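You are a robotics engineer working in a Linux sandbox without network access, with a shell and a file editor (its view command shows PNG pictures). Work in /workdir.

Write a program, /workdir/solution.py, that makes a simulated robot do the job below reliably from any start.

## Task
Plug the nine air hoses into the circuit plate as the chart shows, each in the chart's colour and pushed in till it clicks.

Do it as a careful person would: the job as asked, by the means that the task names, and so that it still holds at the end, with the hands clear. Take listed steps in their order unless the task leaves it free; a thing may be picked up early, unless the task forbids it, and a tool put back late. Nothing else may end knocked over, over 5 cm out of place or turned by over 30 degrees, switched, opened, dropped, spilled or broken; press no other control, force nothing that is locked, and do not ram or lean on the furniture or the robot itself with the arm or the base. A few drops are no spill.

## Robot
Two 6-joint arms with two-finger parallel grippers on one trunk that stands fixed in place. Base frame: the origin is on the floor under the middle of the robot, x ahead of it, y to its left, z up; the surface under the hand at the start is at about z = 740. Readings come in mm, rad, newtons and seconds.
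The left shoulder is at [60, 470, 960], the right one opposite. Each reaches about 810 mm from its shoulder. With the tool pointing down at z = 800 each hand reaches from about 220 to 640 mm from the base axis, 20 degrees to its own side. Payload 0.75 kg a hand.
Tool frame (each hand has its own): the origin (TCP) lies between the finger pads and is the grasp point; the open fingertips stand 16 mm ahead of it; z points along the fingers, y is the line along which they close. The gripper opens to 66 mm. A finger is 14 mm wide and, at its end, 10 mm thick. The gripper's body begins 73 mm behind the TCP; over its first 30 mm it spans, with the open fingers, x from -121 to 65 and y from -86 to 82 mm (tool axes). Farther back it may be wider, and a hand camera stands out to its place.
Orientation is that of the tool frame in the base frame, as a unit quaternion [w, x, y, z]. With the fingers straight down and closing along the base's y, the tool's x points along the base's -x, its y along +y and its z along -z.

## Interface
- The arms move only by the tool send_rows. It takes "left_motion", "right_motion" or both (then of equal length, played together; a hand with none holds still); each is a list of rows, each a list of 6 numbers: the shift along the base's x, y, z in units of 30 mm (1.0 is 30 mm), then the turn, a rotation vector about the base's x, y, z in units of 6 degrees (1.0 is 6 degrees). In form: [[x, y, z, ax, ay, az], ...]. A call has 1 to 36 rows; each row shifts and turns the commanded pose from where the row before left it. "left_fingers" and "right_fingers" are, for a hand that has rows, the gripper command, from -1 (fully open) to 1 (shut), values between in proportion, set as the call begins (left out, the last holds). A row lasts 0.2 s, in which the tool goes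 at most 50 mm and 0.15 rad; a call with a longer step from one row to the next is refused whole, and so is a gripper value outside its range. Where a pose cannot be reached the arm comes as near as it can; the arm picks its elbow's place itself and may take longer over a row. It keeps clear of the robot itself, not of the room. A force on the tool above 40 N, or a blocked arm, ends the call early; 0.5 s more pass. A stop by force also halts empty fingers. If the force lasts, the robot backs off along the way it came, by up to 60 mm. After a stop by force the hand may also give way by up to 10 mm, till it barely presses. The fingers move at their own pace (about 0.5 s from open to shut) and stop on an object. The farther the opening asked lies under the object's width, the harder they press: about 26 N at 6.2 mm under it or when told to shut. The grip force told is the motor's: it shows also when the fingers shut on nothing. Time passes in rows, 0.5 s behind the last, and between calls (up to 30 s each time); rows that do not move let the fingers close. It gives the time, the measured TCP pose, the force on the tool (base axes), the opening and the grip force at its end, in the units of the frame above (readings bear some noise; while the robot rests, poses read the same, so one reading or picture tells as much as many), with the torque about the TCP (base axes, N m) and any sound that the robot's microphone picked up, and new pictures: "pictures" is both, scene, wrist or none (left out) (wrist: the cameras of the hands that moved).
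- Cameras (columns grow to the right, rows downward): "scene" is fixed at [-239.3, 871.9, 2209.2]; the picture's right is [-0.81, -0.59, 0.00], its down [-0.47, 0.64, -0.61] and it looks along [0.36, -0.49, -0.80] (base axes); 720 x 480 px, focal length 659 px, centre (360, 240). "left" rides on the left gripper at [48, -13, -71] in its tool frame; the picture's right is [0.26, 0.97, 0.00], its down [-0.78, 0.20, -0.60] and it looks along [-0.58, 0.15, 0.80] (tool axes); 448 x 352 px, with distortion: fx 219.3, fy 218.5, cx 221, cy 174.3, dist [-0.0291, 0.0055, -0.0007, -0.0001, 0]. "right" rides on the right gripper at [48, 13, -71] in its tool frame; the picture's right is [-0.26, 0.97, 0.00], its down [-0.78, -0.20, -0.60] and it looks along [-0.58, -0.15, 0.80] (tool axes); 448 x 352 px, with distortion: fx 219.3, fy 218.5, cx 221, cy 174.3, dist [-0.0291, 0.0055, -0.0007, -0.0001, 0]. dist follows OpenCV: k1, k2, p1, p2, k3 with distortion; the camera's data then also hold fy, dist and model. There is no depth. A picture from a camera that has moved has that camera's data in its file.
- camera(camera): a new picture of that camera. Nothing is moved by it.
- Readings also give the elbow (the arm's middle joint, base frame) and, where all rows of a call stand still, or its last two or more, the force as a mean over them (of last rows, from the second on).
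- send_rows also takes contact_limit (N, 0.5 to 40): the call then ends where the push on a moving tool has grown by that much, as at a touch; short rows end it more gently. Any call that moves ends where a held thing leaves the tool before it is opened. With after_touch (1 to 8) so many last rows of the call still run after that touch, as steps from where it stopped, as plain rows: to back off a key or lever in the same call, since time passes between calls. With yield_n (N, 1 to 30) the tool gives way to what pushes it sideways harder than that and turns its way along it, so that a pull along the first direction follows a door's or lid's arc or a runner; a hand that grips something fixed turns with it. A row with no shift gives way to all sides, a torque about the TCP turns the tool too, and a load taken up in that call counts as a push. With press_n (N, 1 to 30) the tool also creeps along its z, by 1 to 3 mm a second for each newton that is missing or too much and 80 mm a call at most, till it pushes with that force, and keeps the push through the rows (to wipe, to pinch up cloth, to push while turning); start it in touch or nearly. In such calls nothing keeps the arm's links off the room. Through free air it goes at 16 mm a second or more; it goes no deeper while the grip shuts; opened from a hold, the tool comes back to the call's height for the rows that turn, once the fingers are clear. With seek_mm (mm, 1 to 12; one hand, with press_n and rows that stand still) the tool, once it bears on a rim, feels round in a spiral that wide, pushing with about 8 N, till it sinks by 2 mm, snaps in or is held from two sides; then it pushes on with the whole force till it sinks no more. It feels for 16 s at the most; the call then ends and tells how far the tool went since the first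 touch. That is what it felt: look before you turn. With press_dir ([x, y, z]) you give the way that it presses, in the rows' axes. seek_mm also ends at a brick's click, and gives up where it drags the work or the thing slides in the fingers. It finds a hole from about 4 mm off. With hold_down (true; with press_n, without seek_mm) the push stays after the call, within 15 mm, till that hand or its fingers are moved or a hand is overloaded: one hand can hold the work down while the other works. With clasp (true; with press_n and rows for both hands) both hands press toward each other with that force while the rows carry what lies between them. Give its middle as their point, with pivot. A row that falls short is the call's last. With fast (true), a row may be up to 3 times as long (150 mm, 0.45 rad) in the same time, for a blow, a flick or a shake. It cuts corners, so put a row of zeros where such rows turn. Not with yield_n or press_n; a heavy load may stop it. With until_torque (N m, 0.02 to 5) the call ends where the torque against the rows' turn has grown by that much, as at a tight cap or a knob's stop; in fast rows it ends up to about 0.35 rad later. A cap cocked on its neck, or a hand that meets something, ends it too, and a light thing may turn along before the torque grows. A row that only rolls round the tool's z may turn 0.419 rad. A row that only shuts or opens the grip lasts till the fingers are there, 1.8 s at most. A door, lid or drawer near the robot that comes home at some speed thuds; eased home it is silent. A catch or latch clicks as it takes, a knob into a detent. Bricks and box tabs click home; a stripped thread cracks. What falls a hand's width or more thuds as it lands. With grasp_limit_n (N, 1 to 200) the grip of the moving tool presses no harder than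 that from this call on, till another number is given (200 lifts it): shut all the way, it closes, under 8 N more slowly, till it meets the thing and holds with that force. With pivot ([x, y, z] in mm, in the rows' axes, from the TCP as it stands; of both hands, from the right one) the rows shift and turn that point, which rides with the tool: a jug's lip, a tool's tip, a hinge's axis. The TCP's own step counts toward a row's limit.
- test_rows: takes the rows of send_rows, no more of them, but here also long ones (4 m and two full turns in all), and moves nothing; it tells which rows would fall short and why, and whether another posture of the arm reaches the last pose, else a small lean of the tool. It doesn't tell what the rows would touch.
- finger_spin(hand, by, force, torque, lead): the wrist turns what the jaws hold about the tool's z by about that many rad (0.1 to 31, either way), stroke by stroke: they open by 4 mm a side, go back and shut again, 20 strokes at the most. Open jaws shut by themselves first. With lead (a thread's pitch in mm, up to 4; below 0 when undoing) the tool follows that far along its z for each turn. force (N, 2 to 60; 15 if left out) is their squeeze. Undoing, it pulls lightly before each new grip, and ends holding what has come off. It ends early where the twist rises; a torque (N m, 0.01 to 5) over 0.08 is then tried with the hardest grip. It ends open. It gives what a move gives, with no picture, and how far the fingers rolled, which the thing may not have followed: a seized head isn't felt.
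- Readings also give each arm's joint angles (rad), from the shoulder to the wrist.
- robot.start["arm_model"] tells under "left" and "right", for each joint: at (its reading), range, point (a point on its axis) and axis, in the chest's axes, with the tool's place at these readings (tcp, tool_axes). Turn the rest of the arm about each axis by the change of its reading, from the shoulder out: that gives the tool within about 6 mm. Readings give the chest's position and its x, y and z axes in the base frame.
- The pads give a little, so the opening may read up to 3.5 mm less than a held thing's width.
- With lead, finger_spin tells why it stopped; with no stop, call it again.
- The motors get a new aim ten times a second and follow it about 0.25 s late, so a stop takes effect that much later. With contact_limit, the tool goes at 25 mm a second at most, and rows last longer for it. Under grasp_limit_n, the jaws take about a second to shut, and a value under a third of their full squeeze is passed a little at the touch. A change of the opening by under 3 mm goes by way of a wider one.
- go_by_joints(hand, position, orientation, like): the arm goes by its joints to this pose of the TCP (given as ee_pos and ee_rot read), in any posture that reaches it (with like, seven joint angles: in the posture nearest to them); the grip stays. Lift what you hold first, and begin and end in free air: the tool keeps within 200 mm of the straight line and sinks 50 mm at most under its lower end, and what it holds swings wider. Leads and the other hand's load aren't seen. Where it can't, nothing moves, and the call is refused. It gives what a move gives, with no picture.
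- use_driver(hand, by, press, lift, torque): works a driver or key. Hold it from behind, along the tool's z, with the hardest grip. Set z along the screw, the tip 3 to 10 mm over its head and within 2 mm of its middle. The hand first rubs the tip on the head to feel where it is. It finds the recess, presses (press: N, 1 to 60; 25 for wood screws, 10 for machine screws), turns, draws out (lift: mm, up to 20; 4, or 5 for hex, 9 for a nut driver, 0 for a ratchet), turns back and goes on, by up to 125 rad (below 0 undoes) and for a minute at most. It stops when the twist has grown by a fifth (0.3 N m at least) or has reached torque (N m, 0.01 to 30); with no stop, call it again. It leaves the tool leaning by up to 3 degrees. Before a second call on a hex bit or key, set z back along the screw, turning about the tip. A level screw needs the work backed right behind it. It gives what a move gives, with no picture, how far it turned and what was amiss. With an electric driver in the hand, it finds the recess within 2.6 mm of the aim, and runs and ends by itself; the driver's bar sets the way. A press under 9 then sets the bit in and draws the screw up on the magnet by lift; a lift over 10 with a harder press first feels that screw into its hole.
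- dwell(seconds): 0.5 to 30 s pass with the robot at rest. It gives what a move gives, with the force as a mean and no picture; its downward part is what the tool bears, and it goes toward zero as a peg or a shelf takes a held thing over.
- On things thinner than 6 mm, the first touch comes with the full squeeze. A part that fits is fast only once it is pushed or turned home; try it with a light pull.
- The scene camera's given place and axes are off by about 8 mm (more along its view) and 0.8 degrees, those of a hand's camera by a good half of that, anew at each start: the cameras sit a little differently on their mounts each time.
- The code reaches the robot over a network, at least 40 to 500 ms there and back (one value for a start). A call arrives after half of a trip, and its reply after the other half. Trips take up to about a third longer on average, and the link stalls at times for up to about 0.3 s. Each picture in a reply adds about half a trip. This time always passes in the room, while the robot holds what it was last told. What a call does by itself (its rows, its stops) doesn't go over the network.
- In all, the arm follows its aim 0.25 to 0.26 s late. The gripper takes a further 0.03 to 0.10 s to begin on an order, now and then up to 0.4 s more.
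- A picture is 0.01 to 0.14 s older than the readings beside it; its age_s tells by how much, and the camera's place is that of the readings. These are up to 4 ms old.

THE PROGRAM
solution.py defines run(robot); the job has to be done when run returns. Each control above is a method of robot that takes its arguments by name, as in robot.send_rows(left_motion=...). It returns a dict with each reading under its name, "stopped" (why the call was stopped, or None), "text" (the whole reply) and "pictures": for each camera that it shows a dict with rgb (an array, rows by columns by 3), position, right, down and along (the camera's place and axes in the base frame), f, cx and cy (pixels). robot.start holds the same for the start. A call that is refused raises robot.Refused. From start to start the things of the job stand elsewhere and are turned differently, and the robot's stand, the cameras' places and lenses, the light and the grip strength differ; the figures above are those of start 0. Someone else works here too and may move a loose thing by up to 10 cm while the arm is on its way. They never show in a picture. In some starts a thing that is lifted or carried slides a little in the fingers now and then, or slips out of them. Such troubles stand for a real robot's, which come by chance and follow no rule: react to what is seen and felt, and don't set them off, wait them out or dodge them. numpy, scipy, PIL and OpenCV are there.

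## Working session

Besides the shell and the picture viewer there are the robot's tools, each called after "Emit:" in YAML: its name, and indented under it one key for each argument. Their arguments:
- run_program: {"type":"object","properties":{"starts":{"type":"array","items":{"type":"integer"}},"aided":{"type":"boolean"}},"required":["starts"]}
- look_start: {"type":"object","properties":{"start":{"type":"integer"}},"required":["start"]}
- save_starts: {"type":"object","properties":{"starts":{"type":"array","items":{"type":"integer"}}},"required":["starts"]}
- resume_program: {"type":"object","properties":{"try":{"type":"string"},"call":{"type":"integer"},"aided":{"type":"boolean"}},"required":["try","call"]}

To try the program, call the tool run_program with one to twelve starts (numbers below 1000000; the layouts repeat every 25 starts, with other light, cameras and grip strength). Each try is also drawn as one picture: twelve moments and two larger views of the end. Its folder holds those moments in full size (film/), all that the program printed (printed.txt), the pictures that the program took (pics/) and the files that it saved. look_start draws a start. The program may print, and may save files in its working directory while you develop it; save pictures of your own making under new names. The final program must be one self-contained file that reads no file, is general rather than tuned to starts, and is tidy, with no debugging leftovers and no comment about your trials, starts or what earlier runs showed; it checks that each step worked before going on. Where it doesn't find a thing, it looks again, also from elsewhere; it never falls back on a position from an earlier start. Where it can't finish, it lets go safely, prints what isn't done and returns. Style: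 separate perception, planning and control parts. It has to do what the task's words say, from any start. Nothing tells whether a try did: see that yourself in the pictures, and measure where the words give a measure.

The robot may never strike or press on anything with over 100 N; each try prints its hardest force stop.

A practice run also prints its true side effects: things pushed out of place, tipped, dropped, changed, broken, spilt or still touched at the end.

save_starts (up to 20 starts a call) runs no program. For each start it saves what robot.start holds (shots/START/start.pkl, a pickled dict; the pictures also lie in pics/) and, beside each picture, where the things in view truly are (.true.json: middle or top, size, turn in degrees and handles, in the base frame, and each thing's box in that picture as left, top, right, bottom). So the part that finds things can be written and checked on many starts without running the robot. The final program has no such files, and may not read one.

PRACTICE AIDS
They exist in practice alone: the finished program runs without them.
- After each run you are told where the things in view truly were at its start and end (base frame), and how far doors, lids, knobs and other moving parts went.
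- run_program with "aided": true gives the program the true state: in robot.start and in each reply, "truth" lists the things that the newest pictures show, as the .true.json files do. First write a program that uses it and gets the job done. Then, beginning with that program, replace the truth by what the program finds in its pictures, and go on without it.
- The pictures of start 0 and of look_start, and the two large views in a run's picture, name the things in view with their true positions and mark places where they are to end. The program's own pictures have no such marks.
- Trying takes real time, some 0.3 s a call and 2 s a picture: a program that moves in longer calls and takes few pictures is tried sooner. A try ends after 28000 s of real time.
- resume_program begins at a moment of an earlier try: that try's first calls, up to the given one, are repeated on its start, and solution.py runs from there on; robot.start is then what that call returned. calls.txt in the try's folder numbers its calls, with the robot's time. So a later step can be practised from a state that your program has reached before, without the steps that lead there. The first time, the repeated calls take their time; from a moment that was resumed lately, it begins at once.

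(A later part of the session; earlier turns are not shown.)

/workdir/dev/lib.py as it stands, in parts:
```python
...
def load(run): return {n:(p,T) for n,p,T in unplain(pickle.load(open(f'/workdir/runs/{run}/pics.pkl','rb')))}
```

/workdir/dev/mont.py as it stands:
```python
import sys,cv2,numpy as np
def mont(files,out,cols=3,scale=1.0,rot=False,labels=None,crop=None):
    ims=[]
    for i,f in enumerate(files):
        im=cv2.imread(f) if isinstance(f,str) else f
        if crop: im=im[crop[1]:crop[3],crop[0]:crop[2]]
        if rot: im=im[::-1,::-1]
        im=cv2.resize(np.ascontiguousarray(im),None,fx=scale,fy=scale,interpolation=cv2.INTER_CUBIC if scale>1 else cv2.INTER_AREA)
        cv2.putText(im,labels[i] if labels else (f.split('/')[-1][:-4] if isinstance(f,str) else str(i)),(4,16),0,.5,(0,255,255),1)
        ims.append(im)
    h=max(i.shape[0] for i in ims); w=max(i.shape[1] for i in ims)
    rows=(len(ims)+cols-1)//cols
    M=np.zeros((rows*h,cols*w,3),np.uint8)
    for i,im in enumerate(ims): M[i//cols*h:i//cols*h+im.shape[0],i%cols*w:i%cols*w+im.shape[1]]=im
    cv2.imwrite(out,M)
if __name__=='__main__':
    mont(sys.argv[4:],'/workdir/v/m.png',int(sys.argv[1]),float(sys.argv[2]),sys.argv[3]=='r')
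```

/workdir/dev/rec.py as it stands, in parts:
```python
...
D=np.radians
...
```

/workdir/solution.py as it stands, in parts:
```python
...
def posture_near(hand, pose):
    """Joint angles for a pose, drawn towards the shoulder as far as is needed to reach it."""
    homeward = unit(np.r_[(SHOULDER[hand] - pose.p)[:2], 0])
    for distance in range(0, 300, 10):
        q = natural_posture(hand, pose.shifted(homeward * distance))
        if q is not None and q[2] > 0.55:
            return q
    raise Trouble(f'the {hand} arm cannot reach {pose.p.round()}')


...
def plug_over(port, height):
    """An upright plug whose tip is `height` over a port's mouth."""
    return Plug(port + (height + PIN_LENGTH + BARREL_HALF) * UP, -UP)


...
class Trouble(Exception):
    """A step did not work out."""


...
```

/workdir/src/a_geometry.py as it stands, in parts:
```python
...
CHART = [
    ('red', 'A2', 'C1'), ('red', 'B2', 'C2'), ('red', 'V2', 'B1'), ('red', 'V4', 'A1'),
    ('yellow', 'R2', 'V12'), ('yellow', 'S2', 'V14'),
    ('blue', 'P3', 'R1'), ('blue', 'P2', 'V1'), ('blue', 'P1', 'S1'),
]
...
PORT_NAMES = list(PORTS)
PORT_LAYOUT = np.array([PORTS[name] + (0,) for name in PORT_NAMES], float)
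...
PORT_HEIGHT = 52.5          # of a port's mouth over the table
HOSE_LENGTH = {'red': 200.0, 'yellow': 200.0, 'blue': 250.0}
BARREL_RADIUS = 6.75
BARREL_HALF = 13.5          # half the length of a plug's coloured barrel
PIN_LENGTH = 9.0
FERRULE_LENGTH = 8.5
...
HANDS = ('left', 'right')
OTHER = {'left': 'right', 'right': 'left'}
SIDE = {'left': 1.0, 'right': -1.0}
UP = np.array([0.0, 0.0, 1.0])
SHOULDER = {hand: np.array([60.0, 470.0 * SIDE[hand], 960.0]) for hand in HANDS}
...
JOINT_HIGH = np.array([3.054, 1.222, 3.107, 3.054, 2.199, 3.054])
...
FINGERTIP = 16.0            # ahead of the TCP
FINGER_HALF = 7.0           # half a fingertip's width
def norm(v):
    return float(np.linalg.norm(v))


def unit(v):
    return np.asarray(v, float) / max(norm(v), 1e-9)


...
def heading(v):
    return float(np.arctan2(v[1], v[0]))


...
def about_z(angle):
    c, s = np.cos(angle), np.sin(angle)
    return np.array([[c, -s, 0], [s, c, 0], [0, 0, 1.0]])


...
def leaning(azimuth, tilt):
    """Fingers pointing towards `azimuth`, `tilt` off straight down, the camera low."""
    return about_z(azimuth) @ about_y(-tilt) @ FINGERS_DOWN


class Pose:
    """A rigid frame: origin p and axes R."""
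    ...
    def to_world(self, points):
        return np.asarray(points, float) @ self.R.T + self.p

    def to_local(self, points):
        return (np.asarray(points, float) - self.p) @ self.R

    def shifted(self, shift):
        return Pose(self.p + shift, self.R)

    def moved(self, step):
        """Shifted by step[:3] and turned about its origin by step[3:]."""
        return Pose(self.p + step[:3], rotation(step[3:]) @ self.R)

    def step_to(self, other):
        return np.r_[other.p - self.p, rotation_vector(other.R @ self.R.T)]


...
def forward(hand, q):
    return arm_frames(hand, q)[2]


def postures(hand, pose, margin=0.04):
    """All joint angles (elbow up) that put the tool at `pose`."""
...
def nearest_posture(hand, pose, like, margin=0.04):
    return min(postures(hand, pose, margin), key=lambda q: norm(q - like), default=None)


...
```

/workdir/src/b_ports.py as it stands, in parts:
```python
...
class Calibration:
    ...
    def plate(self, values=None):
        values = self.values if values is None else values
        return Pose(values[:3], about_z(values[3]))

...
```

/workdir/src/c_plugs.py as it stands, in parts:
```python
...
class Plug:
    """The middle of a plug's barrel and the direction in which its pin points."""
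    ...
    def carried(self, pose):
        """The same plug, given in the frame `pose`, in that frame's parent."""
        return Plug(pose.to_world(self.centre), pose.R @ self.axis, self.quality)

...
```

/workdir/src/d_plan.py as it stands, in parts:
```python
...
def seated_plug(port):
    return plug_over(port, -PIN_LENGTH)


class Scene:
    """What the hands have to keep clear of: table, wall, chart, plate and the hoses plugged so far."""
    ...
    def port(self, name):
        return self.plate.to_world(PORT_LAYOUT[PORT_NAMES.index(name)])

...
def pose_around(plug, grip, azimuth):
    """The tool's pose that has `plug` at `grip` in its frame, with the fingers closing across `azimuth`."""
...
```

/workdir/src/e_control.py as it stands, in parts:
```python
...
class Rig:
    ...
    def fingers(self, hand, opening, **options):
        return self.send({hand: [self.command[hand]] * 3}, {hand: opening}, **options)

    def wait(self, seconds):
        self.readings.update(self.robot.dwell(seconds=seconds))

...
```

```bash
cd /workdir; export OMP_NUM_THREADS=1 OPENBLAS_NUM_THREADS=1; cat > dev/t21.py <<'E'
exec(open('/workdir/dev/lib.py').read())
L=pickle.load(open('dev/layouts.pkl','rb'))
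for k,(pl,_) in sorted(L.items(),key=lambda kv:(round(kv[1][0][0]/50),round(kv[1][0][1]/60))):
    sc=Scene(Pose([pl[0],pl[1],792.5],about_z(pl[3]))); out=[]
    for colour,*ports in CHART:
        def margin(h,n):
            P=sc.port(n); az=heading(P-SHOULDER[h]); T=pose_around(seated_plug(P),AIR_GRIP,az); qs=postures(h,T,-1)
            return max((1.222-q[1] for q in qs),default=-1)
        m=max(min(margin('left',a),margin('right',b)) for a,b in (ports,ports[::-1]))
        if m<0.2: out.append(f'{ports[0]}-{ports[1]}:{m:.2f}')
    print(k,pl[:2].round(),round(np.degrees(pl[3]),1),' '.join(out))
E
python3 dev/t21.py
```

```text
Traceback (most recent call last):
  File "/workdir/dev/t21.py", line 3, in <module>
    for k,(pl,_) in sorted(L.items(),key=lambda kv:(round(kv[1][0][0]/50),round(kv[1][0][1]/60))):
                    ~~~~~~^^^^^^^^^^^^^^^^^^^^^^^^^^^^^^^^^^^^^^^^^^^^^^^^^^^^^^^^^^^^^^^^^^^^^^^
  File "/workdir/dev/t21.py", line 3, in <lambda>
    for k,(pl,_) in sorted(L.items(),key=lambda kv:(round(kv[1][0][0]/50),round(kv[1][0][1]/60))):
                                                          ~~~~~~~~^^^
TypeError: 'NoneType' object is not subscriptable
```

```bash
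cd /workdir; export OMP_NUM_THREADS=1 OPENBLAS_NUM_THREADS=1; sed -i "s/^for k,(pl,_) in sorted(L.items(),/print([k for k in L if L[k][0] is None]); L={k:v for k,v in L.items() if v[0] is not None}\nfor k,(pl,_) in sorted(L.items(),/" dev/t21.py; python3 dev/t21.py
```

```text
[18, 23]
0 [358. -67.] -2.7 
1 [356. -67.] 1.1 
2 [355. -62.] 0.2 
3 [362. -71.] 1.9 
5 [363. -67.] -0.9 
6 [365. -71.] -1.2 
11 [360. -65.] 1.3 
12 [356. -73.] 0.2 
15 [371. -68.] 1.1 
16 [361. -73.] -0.4 
21 [364. -70.] -0.5 
22 [362. -69.] -0.6 
4 [ 419. -129.] -2.3 B2-C2:0.05 V2-B1:0.12 R2-V12:0.01
7 [ 417. -127.] -1.1 B2-C2:0.08 V2-B1:0.13 R2-V12:0.02
10 [ 405. -114.] 0.3 B2-C2:0.18 R2-V12:0.12
13 [ 418. -115.] 0.8 B2-C2:0.14 V2-B1:0.18 R2-V12:0.08
20 [ 409. -122.] 1.0 B2-C2:0.14 V2-B1:0.18 R2-V12:0.07
24 [ 418. -118.] 0.8 B2-C2:0.12 V2-B1:0.17 R2-V12:0.06
9 [400. -79.] -1.4 
14 [417. -66.] 0.3 A2-C1:0.17
17 [418. -70.] 3.0 A2-C1:0.19
19 [410. -66.] 1.0 A2-C1:0.19
8 [ 456. -117.] 1.3 B2-C2:-0.01 V2-B1:0.07 R2-V12:-0.09
```

```bash
cd /workdir; cat > src/d_plan.py <<'E'


# =============================================================================
# Planning: postures, obstacles and routes
# =============================================================================

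FULL_OPENING = 66.0
PICK_OPENING = 28.0
RELEASE_OPENING = 26.0
HOLDING = 2 * BARREL_RADIUS


class Trouble(Exception):
    """A step did not work out."""


def shortfall(value, wanted):
    return np.maximum(wanted - value, 0.0) ** 2


def cheapest(options, further=lambda option: 0.0):
    """The best of (cost, option) pairs; further(option) is a cost on top, worked out only where it matters."""
    best = (np.inf, None)
    for cost, option in sorted(options, key=lambda pair: pair[0]):
        if cost >= best[0]:
            break
        best = min(best, (cost + further(option), option), key=lambda pair: pair[0])
    return best


def chosen(pair, purpose):
    if pair[1] is None:
        raise Trouble(f'no way found to {purpose}')
    return pair[1]


def strain(q, precise=False):
    """The cost of a posture near the arm's limits; precise work also needs a bent wrist."""
    return (150 * shortfall(q[2], 0.7) + 2000 * shortfall(JOINT_HIGH[1] - q[1], 0.17) + 0.3 * abs(q[3])
            + 40 * np.sum(shortfall(-np.abs(q[[3, 5]]), -2.4)) + precise * 300 * shortfall(abs(q[4]), 0.3))


def postures_near(hand, pose):
    """The postures for a pose, drawn towards the shoulder as far as is needed to reach it easily."""
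    homeward = unit(np.r_[(SHOULDER[hand] - pose.p)[:2], 0])
    for distance in range(0, 400, 10):
        options = [q for q in postures(hand, pose.shifted(homeward * distance)) if q[2] > 0.45]
        if options:
            return options
    raise Trouble(f'the {hand} arm cannot reach {pose.p.round()}')


def posture_near(hand, pose, like=None):
    return min(postures_near(hand, pose), key=lambda q: strain(q) if like is None else norm(q - like))


def shifted_posture(hand, q, shift):
    """The posture like q that has the hand shifted, as far as the arm reaches."""
    return posture_near(hand, forward(hand, q).shifted(shift), q)


def straight_path(hand, start, goal, count=12):
    """Postures along the straight way from the posture `start` to the pose `goal`."""
    origin = forward(hand, start)
    step, path = origin.step_to(goal), [start]
    for share in np.arange(1, count + 1) / count:
        q = nearest_posture(hand, origin.moved(step * share), path[-1], 0.0)
        if q is None or np.abs(q - path[-1]).max() > 1.5:
            return [start, posture_near(hand, goal, start)]
        path.append(q)
    return path


def along(path, share):
    """The posture a share of the way along a list of postures."""
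    place = share * (len(path) - 1)
    index = min(int(place), len(path) - 2)
    return path[index] + (place - index) * (path[index + 1] - path[index])


@lru_cache(None)
def hand_shape(hand, opening, padding=0.0):
    """Boxes (middles and half sizes) that cover a hand, and points on their edges, in its tool frame."""
    camera = -13 * SIDE[hand]
    boxes = [[(-27, -86, -112), (22, 86, -76)], [(30, camera - 16, -98), (62, camera + 16, -72)],
             [(-121, -28, -140), (-60, 28, -105)], [(-60, -38, -235), (38, 38, -105)]]
    for sign in (1, -1):
        for half, thickness, back, front in ((7, 10, -6, FINGERTIP), (17, 16, -28, -6), (28, 27, -76, -28)):
            inner, outer = sorted((sign * opening / 2, sign * (opening / 2 + thickness)))
            boxes.append([(-half, inner, back), (half, outer, front)])
    middles, halves = np.mean(boxes, axis=1), np.diff(boxes, axis=1)[:, 0] / 2
    halves[:4] += padding
    edges = np.array([s for s in itertools.product((-1, 0, 1), repeat=3) if s.count(0) < 2])
    return middles, halves, (middles[:, None] + halves[:, None] * edges).reshape(-1, 3)


def gaps_to_hand(hand, pose, opening, points, padding=0.0):
    """Signed distances from points to a hand."""
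    middles, halves, _ = hand_shape(hand, opening, padding)
    beyond = np.abs(pose.to_local(points)[:, None] - middles) - halves
    return (np.linalg.norm(np.maximum(beyond, 0), axis=2) + np.minimum(beyond.max(2), 0)).min(1)


def hand_points(hand, pose, opening, padding=0.0):
    return pose.to_world(hand_shape(hand, opening, padding)[2])


def clash(poses, openings):
    """The cost of the hands coming near each other; their bodies need more room than their fingers."""
    if norm(poses['left'].p - poses['right'].p) > 450:
        return 0.0
    gap = min(gaps_to_hand(hand, poses[hand], openings[hand],
                           hand_points(other, poses[other], openings[other], 8), 8).min() for hand, other in OTHER.items())
    return 0.5 * shortfall(gap, 8)


def tautness(length, plugs):
    """The cost of stretching a hose between two plugs."""
    first, second = (plug.point(-BARREL_HALF - FERRULE_LENGTH - 15) for plug in plugs)
    return 0.3 * shortfall(length - norm(first - second), 50)


def hose_arch(first, second, length):
    """Points along a hose that rises from two upright plugs' tails."""
    t = np.linspace(0, 1, 17)[:, None]
    arches = [first + (second - first) * t * t * (3 - 2 * t) + UP * height * (4 * t * (1 - t)) ** 0.7
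              for height in range(20, 130, 5)]
    return min(arches, key=lambda arch: abs(np.linalg.norm(np.diff(arch, axis=0), axis=1).sum() - length))


def plug_over(port, height):
    """An upright plug whose tip is `height` over a port's mouth."""
    return Plug(port + (height + PIN_LENGTH + BARREL_HALF) * UP, -UP)


def seated_plug(port):
    return plug_over(port, -PIN_LENGTH)


class Scene:
    """What the hands have to keep clear of: table, wall, chart, plate and the hoses plugged so far."""

    def __init__(self, plate, seated=()):
        self.plate = plate
        self.seated = set(seated)
        self.plugs = np.array([self.port(name) + height * UP for name in seated for height in (8, 19, 29)])
        self.hoses = np.array([point for colour, *ports in CHART if self.seated.issuperset(ports)
                               for point in hose_arch(*(seated_plug(self.port(name)).tail for name in ports),
                                                      HOSE_LENGTH[colour])])

    def port(self, name):
        return self.plate.to_world(PORT_LAYOUT[PORT_NAMES.index(name)])

    def with_ports(self, *names):
        return Scene(self.plate, self.seated.union(names))

    def clearances(self, points):
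        """How far points are over the table and the plate's fittings, and from the chart and the wall."""
        x, y, z = self.plate.to_local(points).T
        height = z + PORT_HEIGHT
        return np.array([height, np.max([z - 2, -100 - x, x - 185, np.abs(y) - 205], axis=0),
                         np.maximum((225 - x) * 0.87 + height * 0.5, np.abs(y) - 250), y + 555]).min(1)

    def crowding(self, hand, pose, opening):
        """The cost of a hand's nearness to all that."""
        cost = shortfall(self.clearances(hand_points(hand, pose, opening)), [-1, 4, 15, 5]) @ [2, 1, 0.5, 0.1]
        if len(self.plugs):
            cost += 0.5 * shortfall(gaps_to_hand(hand, pose, opening, self.plugs).reshape(-1, 3).min(1) - 7, 10).sum()
        if len(self.hoses):
            cost += 0.01 * shortfall(gaps_to_hand(hand, pose, opening, self.hoses), 15).sum()
        return float(cost)

    def obstruction(self, plug):
        """The cost of a carried plug's nearness to all that."""
        points = np.array([plug.tip, plug.centre])
        cost = shortfall(self.clearances(points)[1], 12)
        for others, weight in ((self.plugs, 0.3), (self.hoses, 0.03)):
            if len(others):
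                cost += weight * shortfall(np.linalg.norm(others[:, None] - points, axis=2).min(), 22)
        return float(cost)


def route(scene, starts, goals, openings, load):
    """Lists of postures that take the hands to `goals`, which gives each moving hand postures to choose from.

    load(poses) is the cost of what the hands hold.
    """
    def effort(paths):
        return sum(np.abs(np.diff(path, axis=0)).sum() + strain(path[-1]) for path in paths.values())

    def risk(paths):
        total = 0.0
        for share in np.linspace(0, 1, 20)[1:-1]:
            poses = {hand: forward(hand, along(paths[hand], share) if hand in paths else starts[hand]) for hand in HANDS}
            total += clash(poses, openings) + load(poses) + sum(
                scene.crowding(hand, poses[hand], openings[hand]) + 0.1 * shortfall(poses[hand].p[2], floors[hand])
                for hand in paths)
        return total / 4

    def detour(hand, path, rise, retreat, shares):
        start, goal = (forward(hand, q) for q in path)
        vias = []
        for share in shares:
            q = along(path, share)
            pose = forward(hand, q)
            place = start.p + share * (goal.p - start.p) + rise * UP + retreat * unit(SHOULDER[hand] - pose.p)
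            try:
                vias.append(posture_near(hand, Pose(place, pose.R), q))
            except Trouble:
                vias.append(q)
        return [path[0], *vias, path[1]]

    floors = {hand: min(forward(hand, starts[hand]).p[2], forward(hand, goals[hand][0]).p[2]) - 5 for hand in goals}
    direct = [{hand: [starts[hand], q] for hand, q in zip(goals, choice)} for choice in itertools.product(*goals.values())]
    detours = [{hand: detour(hand, path, rise, retreat, shares) for hand, path in paths.items()}
               for paths in sorted(direct, key=effort)[:2] for shares in ((0.25, 0.75), (0.05, 0.95))
               for rise, retreat in ((0, 0), (50, 0), (110, 0), (0, 30), (50, 50))]
    return cheapest([(effort(paths), paths) for paths in direct + detours], risk)[1]


# =============================================================================
# Planning: picking, handing over and plugging in
# =============================================================================

GRIP_ANGLE = np.radians(54)     # between the fingers and a held plug's pin
NECK = 40.0                     # how far behind a barrel's middle a helping hand holds the hose
HANDOVER_Z = 985.0              # of a hanging plug: over all plugged hoses
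HANG_AHEAD = 72.0               # how far ahead of the holding hand the free plug hangs
STAND_OFFS = (75.0, 35.0, 0.0)  # the stages in which a hand comes up to a hanging plug


def grip_at(centre, angle, ahead=0.0):
    """A plug as it sits between the fingers, in the tool's frame."""
    axis = np.array([np.sin(angle), 0, np.cos(angle)])
    return Plug(centre + ahead * axis, axis)


def grip_angle(grip):
    return float(np.arctan2(grip.axis[0], grip.axis[2]))


def table_grip(angle):
    """The grip on a lying plug that has the fingertips' lower corners on the table."""
    depth = FINGER_HALF * np.cos(angle) + FINGERTIP * np.sin(angle) - BARREL_RADIUS - 0.5
    return grip_at([0, 0, depth / np.sin(angle)], angle)


AIR_GRIP = grip_at([1.5, 0, 9.5], GRIP_ANGLE)
NECK_GRIP = grip_at([0, 0, 5.0], GRIP_ANGLE, NECK)


def by_the_neck(grip):
    return grip.centre @ grip.axis > 0.8 * NECK


def free_length(colour, *grips):
    """A hose's length; held by the neck, it is like a shorter one held by the plug."""
    return HOSE_LENGTH[colour] - (NECK - 6) * sum(by_the_neck(grip) for grip in grips)


def fit_for_plugging(grip):
    """Whether the fingers hold the barrel well, and they and the camera stay clear of the port."""
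    corner = np.array([FINGER_HALF, 0, FINGERTIP]) - grip.centre
    return abs(grip_angle(grip) - GRIP_ANGLE + 0.04) < 0.2 and -2 < corner @ grip.axis < BARREL_HALF - 1


def pose_around(plug, grip, azimuth):
    """The tool's pose that has `plug` at `grip` in its frame, with the fingers closing across `azimuth`."""
    def frame(axis, across):
        across = unit(across - (across @ axis) * axis)
        return np.column_stack([across[[1, 2, 0]] * axis[[2, 0, 1]] - across[[2, 0, 1]] * axis[[1, 2, 0]], across, axis])

    R = frame(plug.axis, about_z(azimuth)[:, 1]) @ frame(grip.axis, np.array([0, 1.0, 0])).T
    return Pose(plug.centre - R @ grip.centre, R)


def azimuths(hand, first, last, step):
    """Directions for a hand's fingers, given in degrees from straight ahead towards the other arm."""
    return -SIDE[hand] * np.radians(np.arange(first, last + 1, step))


def places_round(place, radii, heights):
    return [place + radius * about_z(turn)[:, 0] + height * UP
            for radius in radii for turn in np.radians(np.arange(0, 360, 30)) for height in heights]


def rest_postures(scene, hand):
    return postures_near(hand, Pose([scene.plate.p[0] - 30, 330 * SIDE[hand], 1030], leaning(-0.3 * SIDE[hand], 0.2)))


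def viewing_postures(hand, place, distance):
    """Postures in which the camera has a free view of a place, as much from above as the arm allows."""
    for tilt in np.radians([-20, 0, 15, 30, 45]):
        R = leaning(heading(place - SHOULDER[hand]) * max(tilt, 0) / 0.8, tilt)
        pose = Pose(place - R @ (np.array([48.0, 0, -71]) + distance * np.array([-0.34, 0, 0.94])), R)
        if any(q[2] > 0.6 for q in postures(hand, pose)):
            break
    return postures_near(hand, pose)


def plan_pick(scene, plugs, neighbours):
    """The easiest of some lying plugs to pick: cost and (plug, hand, grip, posture)."""
    options = []
    for plug, hand, angle in itertools.product(plugs, HANDS, (GRIP_ANGLE, GRIP_ANGLE + 0.09, np.pi / 2)):
        grip = table_grip(angle)
        pose = pose_around(plug, grip, heading(-plug.axis))
        points = np.array([other.point(s) for other in neighbours if other is not plug for s in (-15, 0, 15)])
        hemmed = shortfall(gaps_to_hand(hand, pose, PICK_OPENING, points), 11).sum() if len(points) else 0
        cost = (scene.crowding(hand, pose, PICK_OPENING) + hemmed + 80 * (angle - GRIP_ANGLE)
                + 30 * (1 - plug.quality) + 2 * abs(heading(-plug.axis)))
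        options += [(cost + strain(q, True), (plug, hand, grip, q)) for q in postures(hand, pose)]
    return cheapest(options)


def hanging_pose(length, grip, place, azimuth):
    """The pose of a hand that holds one end of a hose so that the other end's plug hangs near `place`."""
    R = leaning(azimuth, grip_angle(grip) - np.radians(38))
    return Pose(place - HANG_AHEAD * about_z(azimuth)[:, 0] + (length - 28) * UP, R)


def stand_off(pose, azimuth, distance):
    return pose.shifted(-distance * unit(about_z(azimuth)[:, 0] + pose.R[:, 2]))


class Handover:
    """The holder's posture that lets a plug hang at `place`, and the way the other hand comes for it."""

    def __init__(self, holder, holding, place, grip, azimuth, taking):
        self.holder, self.taker = holder, OTHER[holder]
        self.holding, self.place, self.grip, self.azimuth, self.taking = holding, place, grip, azimuth, taking

    def crowding(self, scene, hose=None):
        """The cost of the hands' nearness to each other, to the scene and to the points of their own hose."""
        held, taking = forward(self.holder, self.holding), forward(self.taker, self.taking)
        cost = scene.crowding(self.holder, held, HOLDING) + scene.obstruction(Plug(self.place, -UP))
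        for distance in STAND_OFFS:
            pose = stand_off(taking, self.azimuth, distance)
            cost += 0.5 * scene.crowding(self.taker, pose, FULL_OPENING)
            if hose is not None:
                cost += 0.02 * shortfall(gaps_to_hand(self.taker, pose, FULL_OPENING, hose), 20).sum()
        return cost + clash({self.holder: held, self.taker: taking}, {self.holder: HOLDING, self.taker: FULL_OPENING})


def handovers(holder, hold, place, grip):
    """The handovers at one place with their cost in strain; hold(place, azimuth) is the holder's pose."""
    taker = OTHER[holder]
    holds = [(strain(q), azimuth, q) for azimuth in azimuths(holder, 25, 100, 15)
             for q in postures(holder, hold(place, azimuth))]
    takes = [(2 * strain(q, True) + 40 * shortfall(abs(q[4]), 0.5) + 20 * shortfall(q[2], 1.0), azimuth, q)
             for azimuth in azimuths(taker, 25, 115, 15) for q in postures(taker, pose_around(Plug(place, -UP), grip, azimuth))]
    return [(a + b + 10 * shortfall(abs(azimuth - holding_azimuth), 2.4), Handover(holder, holding, place, grip, azimuth, taking))
            for a, holding_azimuth, holding in holds for b, azimuth, taking in takes]


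def plan_handover(scene, colour, holder, held, grip, site):
    """Where, near `site`, to let a hose hang so that the other hand can take its free end with `grip`."""
    def hold(place, azimuth):
        return hanging_pose(free_length(colour, held), held, place, azimuth)

    places = [np.array([scene.plate.p[0] + x, y, HANDOVER_Z]) for x in (-20, 20, 60) for y in range(-200, 201, 40)]
    return cheapest([(cost + 0.02 * norm((place - site)[:2]), option) for place in places
                     for cost, option in handovers(holder, hold, place, grip)], lambda option: option.crowding(scene))


def plan_neck_handover(scene, colour, holder, name):
    """Where to hold the neck of a hose whose other end is in the port `name`, so that the other hand can take the plug."""
    def hold(place, azimuth):
        return pose_around(Plug(place, -UP), NECK_GRIP, azimuth)

    def further(option):
        return option.crowding(scene, hose_arch(seated.tail, option.place + (NECK + 12) * UP, length)[:-2])

    seated, length = seated_plug(scene.port(name)), free_length(colour, NECK_GRIP)
    places = [(tautness(length, [seated, Plug(place + (NECK - 6) * UP, -UP)]) + scene.obstruction(Plug(place, -UP)), place)
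              for place in places_round(seated.centre, (60, 80, 100), (28, 48, 68))]
    return cheapest([(base + cost, option) for base, place in places if base < 30
                     for cost, option in handovers(holder, hold, place, AIR_GRIP)], further)


class Way:
    """One hand's way down to a port with its plug, and back without it."""

    def __init__(self, scene, hand, name, grip, azimuth, seated):
        self.hand, self.name, self.grip, self.azimuth, self.seated = hand, name, grip, azimuth, seated
        self.port = scene.port(name)
        pose = forward(hand, seated)
        self.inward = [pose.shifted(rise * UP) for rise in (0, 45, 90)]
        self.outward = [pose.shifted(-back * pose.R[:, 2] + rise * UP)
                        for back, rise in ((0, 0), (30, 0), (60, 0), (60, 45), (60, 90))]

    def over(self, height):
        """The posture that has the hand a height over where the plug is seated."""
        return shifted_posture(self.hand, self.seated, height * UP)

    def crowding(self, scene, after):
        """The cost of this way; `after` is the scene once the plug is in."""
        return (np.dot([scene.crowding(self.hand, pose, HOLDING) for pose in self.inward], [1, 0.5, 0.3])
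                + 0.6 * sum((scene if index < 2 else after).crowding(self.hand, pose, RELEASE_OPENING)
                            for index, pose in enumerate(self.outward)))

    def clash(self, other):
        """The cost of the other hand being at a pose meanwhile."""
        openings = {self.hand: RELEASE_OPENING, OTHER[self.hand]: HOLDING}
        return sum(clash({self.hand: pose, OTHER[self.hand]: other}, openings)
                   for pose in (self.inward[1], self.outward[0], self.outward[3]))


def ways_to(scene, hand, name, grip):
    """A hand's ways to a port as (cost, way), the cheapest first."""
    ways, after = [], scene.with_ports(name)
    for azimuth in azimuths(hand, -20, 130, 7.5):
        pose = pose_around(seated_plug(scene.port(name)), grip, azimuth)
        q = min(postures(hand, pose), key=strain, default=None)
        if q is not None:
            way = Way(scene, hand, name, grip, azimuth, q)
            ways.append((strain(q, True) + strain(way.over(25), True) + way.crowding(scene, after), way))
    return sorted(ways, key=lambda pair: pair[0])


def plan_first_plug(scene, colour, hand, ports, grips):
    """A hand's way to the first of two ports: cost and (way, the posture in which the other hand holds the hose)."""
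    other, seated = OTHER[hand], seated_plug(scene.port(ports[0]))
    length, ways = free_length(colour, grips[other]), ways_to(scene, hand, ports[0], grips[hand])[:6]
    stand_in = AIR_GRIP if by_the_neck(grips[other]) else grips[other]
    waits = []
    for place in places_round(seated.centre, (70, 100, 130), (55, 85, 115)) if ways else []:
        cost = tautness(length, [seated, Plug(place, -UP)]) + 0.02 * norm((place - scene.port(ports[1]))[:2])
        if cost < 30:
            for azimuth in azimuths(other, 10, 110, 20):
                pose = pose_around(Plug(place, -UP), stand_in, azimuth)
                waits += [(cost + strain(q), q, pose) for q in postures(other, pose)]

    @lru_cache(None)
    def crowding(index):
        pose = waits[index][2]
        return sum(scene.crowding(other, pose.shifted(rise * UP), HOLDING)
                   + scene.obstruction(grips[other].carried(pose.shifted(rise * UP))) for rise in (0, 50))

    def further(option):
        way, index = option
        return crowding(index) if crowding(index) > 60 else crowding(index) + way.clash(waits[index][2])

    cost, best = cheapest([(a + wait[0], (way, index)) for a, way in ways for index, wait in enumerate(waits)], further)
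    return cost, best and (best[0], waits[best[1]][1])


def plan_roles(scene, colour, ports):
    """Which hand plugs in where: cost and the two (hand, port) in order. One hand may have to do both."""
    options = []
    for names, hands in itertools.product(itertools.permutations(ports), itertools.product(HANDS, repeat=2)):
        costs = [cheapest(ways_to(before, hand, name, AIR_GRIP))[0]
                 for before, hand, name in zip((scene, scene.with_ports(names[0])), hands, names)]
        options.append((sum(costs) + 12 * (hands[0] == hands[1]), (names, hands, costs[0])))

    def further(option):
        names, (hand, last), counted = option
        grips = {hand: AIR_GRIP, OTHER[hand]: NECK_GRIP if hand == last else AIR_GRIP}
        cost = plan_first_plug(scene, colour, hand, names, grips)[0] - counted
        if hand == last:
            cost += plan_neck_handover(scene.with_ports(names[0]), colour, OTHER[hand], names[0])[0]
        return cost

    cost, best = cheapest(options, further)
    return cost, best and list(zip(best[1], best[0]))
E
cat > dev/t20.py <<'E'
exec(open('/workdir/dev/lib.py').read())
def desc(w,sc):
    after=sc.with_ports(w.name); ps=[(p,HOLDING,sc) for p in w.inward]+[(p,RELEASE_OPENING,sc if i<2 else after) for i,p in enumerate(w.outward)]
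    hard=min((gaps_to_hand(w.hand,p,o,sc.plugs).min()-7 for p,o,s in ps),default=99) if len(sc.plugs) else 99
    soft=min(gaps_to_hand(w.hand,p,o,s.hoses).min() if len(s.hoses) else 99 for p,o,s in ps)
    return f'{w.hand[0]}:{w.name:3s} az{np.degrees(w.azimuth):4.0f} sh{w.seated[1]:.2f} q4{w.seated[4]:5.2f} h{hard:3.0f} s{soft:3.0f}'
def show(scene,colour,ports):
    t=time.time(); cost,roles=plan_roles(scene,colour,ports); t=time.time()-t
    if not roles: return 999,'none'
    (h,a),(k,b)=roles
    grips={h:AIR_GRIP,OTHER[h]:NECK_GRIP if h==k else AIR_GRIP}
    _,(w,q)=plan_first_plug(scene,colour,h,(a,b),grips); half=scene.with_ports(a); w2=ways_to(half,k,b,AIR_GRIP)[0][1]
    T=forward(OTHER[h],q); s=f'{cost:4.0f} {desc(w,scene)} | {desc(w2,half)} | wait {(T.p-w.port).round()} az{np.degrees(heading(T.R[:,2])):.0f} t{t:.1f}'
    if h==k:
        c,H=plan_neck_handover(half,colour,OTHER[h],a); s+=f' neck {c:.0f} {(H.place-w.port).round()} az{np.degrees(H.azimuth):.0f}'
    return cost,s
LAY=[(358,-67,-2.7),(418,-70,3),(419,-129,-2.3),(456,-117,1.3),(453,-70,0)]
if __name__=='__main__':
  for x,y,yaw in [LAY[int(i)] for i in sys.argv[1]]:
    scene=Scene(Pose([x,y,792.5],about_z(D(yaw)))); print(x,y)
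    for colour,*ports in [CHART[int(i)] for i in (sys.argv[2] if len(sys.argv)>2 else '012345678')]:
        print(show(scene,colour,ports)[1]); scene=scene.with_ports(*ports)
E
export OMP_NUM_THREADS=1 OPENBLAS_NUM_THREADS=1; python3 dev/t20.py 02 > /tmp/a.txt 2>&1 & python3 dev/t20.py 34 > /tmp/b.txt 2>&1; wait; cat /tmp/a.txt /tmp/b.txt
```

```text
358 -67
   3 l:C1  az-100 sh0.97 q4 1.11 h 99 s 99 | r:A2  az  25 sh1.03 q4 0.61 h 51 s 43 | wait [-74.  -5. 135.] az50 t1.2
   4 l:B2  az -18 sh0.96 q4 0.67 h 67 s 69 | r:C2  az  92 sh1.01 q4 0.91 h 15 s 26 | wait [87. 43. 75.] az90 t4.4
   3 l:V2  az -10 sh1.05 q4 0.94 h 47 s 57 | r:B1  az  40 sh0.53 q4-0.41 h 24 s 34 | wait [ 63. -41. 135.] az110 t2.0
   4 l:A1  az -32 sh0.67 q4-0.36 h 14 s 21 | r:V4  az -20 sh0.89 q4 1.22 h 16 s 23 | wait [-54. -92. 105.] az50 t9.3
   3 r:R2  az  40 sh0.39 q4-0.63 h 73 s 78 | l:V12 az -25 sh1.02 q4 0.73 h 17 s 22 | wait [-37.  67. 135.] az-70 t1.9
   3 l:S2  az -55 sh0.48 q4-0.48 h 86 s 90 | r:V14 az -12 sh0.92 q4 1.19 h 15 s 22 | wait [ 31. -66.  75.] az50 t2.6
   4 r:R1  az  32 sh0.35 q4-0.70 h 13 s 26 | l:P3  az -10 sh1.00 q4 1.07 h 67 s 42 | wait [-67. 119. 135.] az-70 t2.1
   6 l:V1  az -25 sh0.81 q4 0.65 h 18 s 16 | r:P2  az -20 sh0.76 q4 1.28 h 10 s 18 | wait [ -69. -118.   75.] az50 t7.5
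   3 l:S1  az -63 sh0.44 q4-0.55 h 13 s 26 | r:P1  az -20 sh0.87 q4 1.36 h 10 s 18 | wait [  -7. -101.  135.] az10 t10.2
419 -129
   3 l:C1  az -78 sh1.05 q4 0.75 h 99 s 99 | r:A2  az  85 sh1.04 q4 0.72 h 40 s 39 | wait [-74.  -5. 105.] az50 t1.2
  16 r:B2  az  48 sh0.65 q4-0.32 h135 s143 | r:C2  az -12 sh1.05 q4 0.94 h 11 s 15 | wait [ 31.  66. 105.] az-50 t2.0 neck 1 [-69. -40.  42.] az115
   9 l:V2  az -55 sh1.11 q4 0.25 h 40 s 42 | r:B1  az  32 sh0.56 q4-0.37 h 19 s 30 | wait [ 63. -41. 135.] az110 t1.7
   4 r:V4  az -12 sh0.75 q4 0.94 h 16 s 21 | l:A1  az -10 sh1.00 q4 0.72 h 29 s 29 | wait [ 35.  67. 135.] az-90 t8.4
  17 r:V12 az  40 sh0.43 q4-0.55 h 30 s 38 | r:R2  az  25 sh0.41 q4-0.59 h 33 s 40 | wait [ -4.  75. 105.] az-50 t3.0 neck 0 [-69.  40.  42.] az40
   3 l:S2  az -40 sh0.64 q4-0.36 h 88 s 97 | r:V14 az  32 sh0.60 q4-0.41 h 14 s 17 | wait [ 31. -66.  75.] az50 t7.8
   3 l:P3  az -40 sh1.02 q4 0.51 h 62 s 68 | r:R1  az  25 sh0.38 q4-0.64 h 12 s 24 | wait [  59. -116.   75.] az30 t2.2
   7 l:V1  az -25 sh1.07 q4 0.69 h 18 s 16 | r:P2  az -20 sh0.66 q4 1.12 h 10 s 18 | wait [ -71. -116.   75.] az30 t7.2
   3 l:S1  az -55 sh0.58 q4-0.35 h 14 s 26 | r:P1  az -20 sh0.75 q4 1.18 h 10 s 18 | wait [  -7. -101.  135.] az10 t20.7
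456 -117
   4 r:A2  az  63 sh1.02 q4 0.33 h 99 s 99 | l:C1  az -70 sh1.04 q4 0.67 h 25 s 33 | wait [ 68.   6. 135.] az-70 t1.4
  18 r:C2  az  63 sh1.01 q4 0.51 h 88 s 97 | r:B2  az  92 sh0.99 q4 1.04 h 44 s 43 | wait [-65.  40. 105.] az-50 t1.3 neck 1 [-69. -40.  62.] az100
  17 r:V2  az  40 sh0.58 q4-0.35 h 55 s 63 | r:B1  az 100 sh1.00 q4 1.24 h 43 s 43 | wait [ 31.  66. 105.] az-50 t3.0 neck 1 [-30.  52.  62.] az115
   4 l:A1  az -25 sh0.92 q4 0.38 h 16 s 23 | r:V4  az -20 sh0.89 q4 1.07 h 16 s 25 | wait [-54. -92. 105.] az50 t9.2
  17 r:V12 az  32 sh0.50 q4-0.46 h 28 s 35 | r:R2  az  25 sh0.48 q4-0.48 h 32 s 39 | wait [ -4.  75. 105.] az-50 t2.5 neck 1 [-80.   0.  42.] az55
   3 r:V14 az  32 sh0.66 q4-0.34 h 15 s 19 | l:S2  az -63 sh0.66 q4-0.32 h 61 s 43 | wait [-39.  66. 135.] az-50 t10.4
   4 l:P3  az -48 sh1.00 q4 0.32 h 58 s 51 | r:R1  az  25 sh0.45 q4-0.52 h 12 s 22 | wait [  59. -116.   75.] az30 t2.2
   7 r:V1  az -20 sh0.78 q4 1.05 h 17 s 16 | l:P2  az -25 sh0.99 q4 0.69 h 10 s 22 | wait [ 50.  93. 135.] az-90 t7.5
   3 l:S1  az -48 sh0.60 q4-0.34 h 15 s 27 | r:P1  az -20 sh0.79 q4 1.17 h 10 s 20 | wait [  -4. -105.  135.] az50 t18.1
453 -70
  16 l:C1  az -78 sh1.04 q4 0.85 h 99 s 99 | l:A2  az-100 sh1.00 q4 1.14 h 33 s 37 | wait [-74.  -5. 105.] az50 t1.6 neck 1 [-80.   0.  42.] az-85
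   5 r:C2  az  55 sh1.05 q4 0.36 h 86 s 95 | l:B2  az -32 sh1.07 q4 0.35 h 43 s 41 | wait [-65.  40. 135.] az-50 t1.6
   3 r:B1  az 100 sh1.03 q4 1.20 h 52 s 59 | l:V2  az -70 sh1.02 q4 0.37 h 32 s 34 | wait [-65.  40. 135.] az-50 t1.7
   4 r:V4  az -12 sh0.95 q4 1.02 h 16 s 22 | l:A1  az   5 sh1.00 q4 0.88 h 26 s 22 | wait [ 35.  67. 135.] az-90 t9.7
   4 r:R2  az  32 sh0.51 q4-0.44 h 72 s 76 | l:V12 az -40 sh1.08 q4 0.38 h 13 s 14 | wait [-39.  66. 135.] az-50 t2.1
   3 l:S2  az -48 sh0.58 q4-0.35 h 87 s 92 | r:V14 az -12 sh1.03 q4 1.13 h 12 s 20 | wait [ 31. -66. 135.] az50 t3.1
   4 l:P3  az -25 sh0.96 q4 0.68 h 66 s 74 | r:R1  az  25 sh0.47 q4-0.49 h 12 s 23 | wait [  59. -116.   75.] az30 t2.6
   6 l:V1  az -25 sh0.92 q4 0.54 h 17 s 12 | r:P2  az -20 sh0.81 q4 1.18 h 10 s 19 | wait [ -69. -118.   75.] az50 t9.2
   3 l:S1  az -55 sh0.53 q4-0.42 h 14 s 26 | r:P1  az -20 sh0.92 q4 1.26 h 10 s 19 | wait [  -7. -101.  135.] az10 t3.2
```

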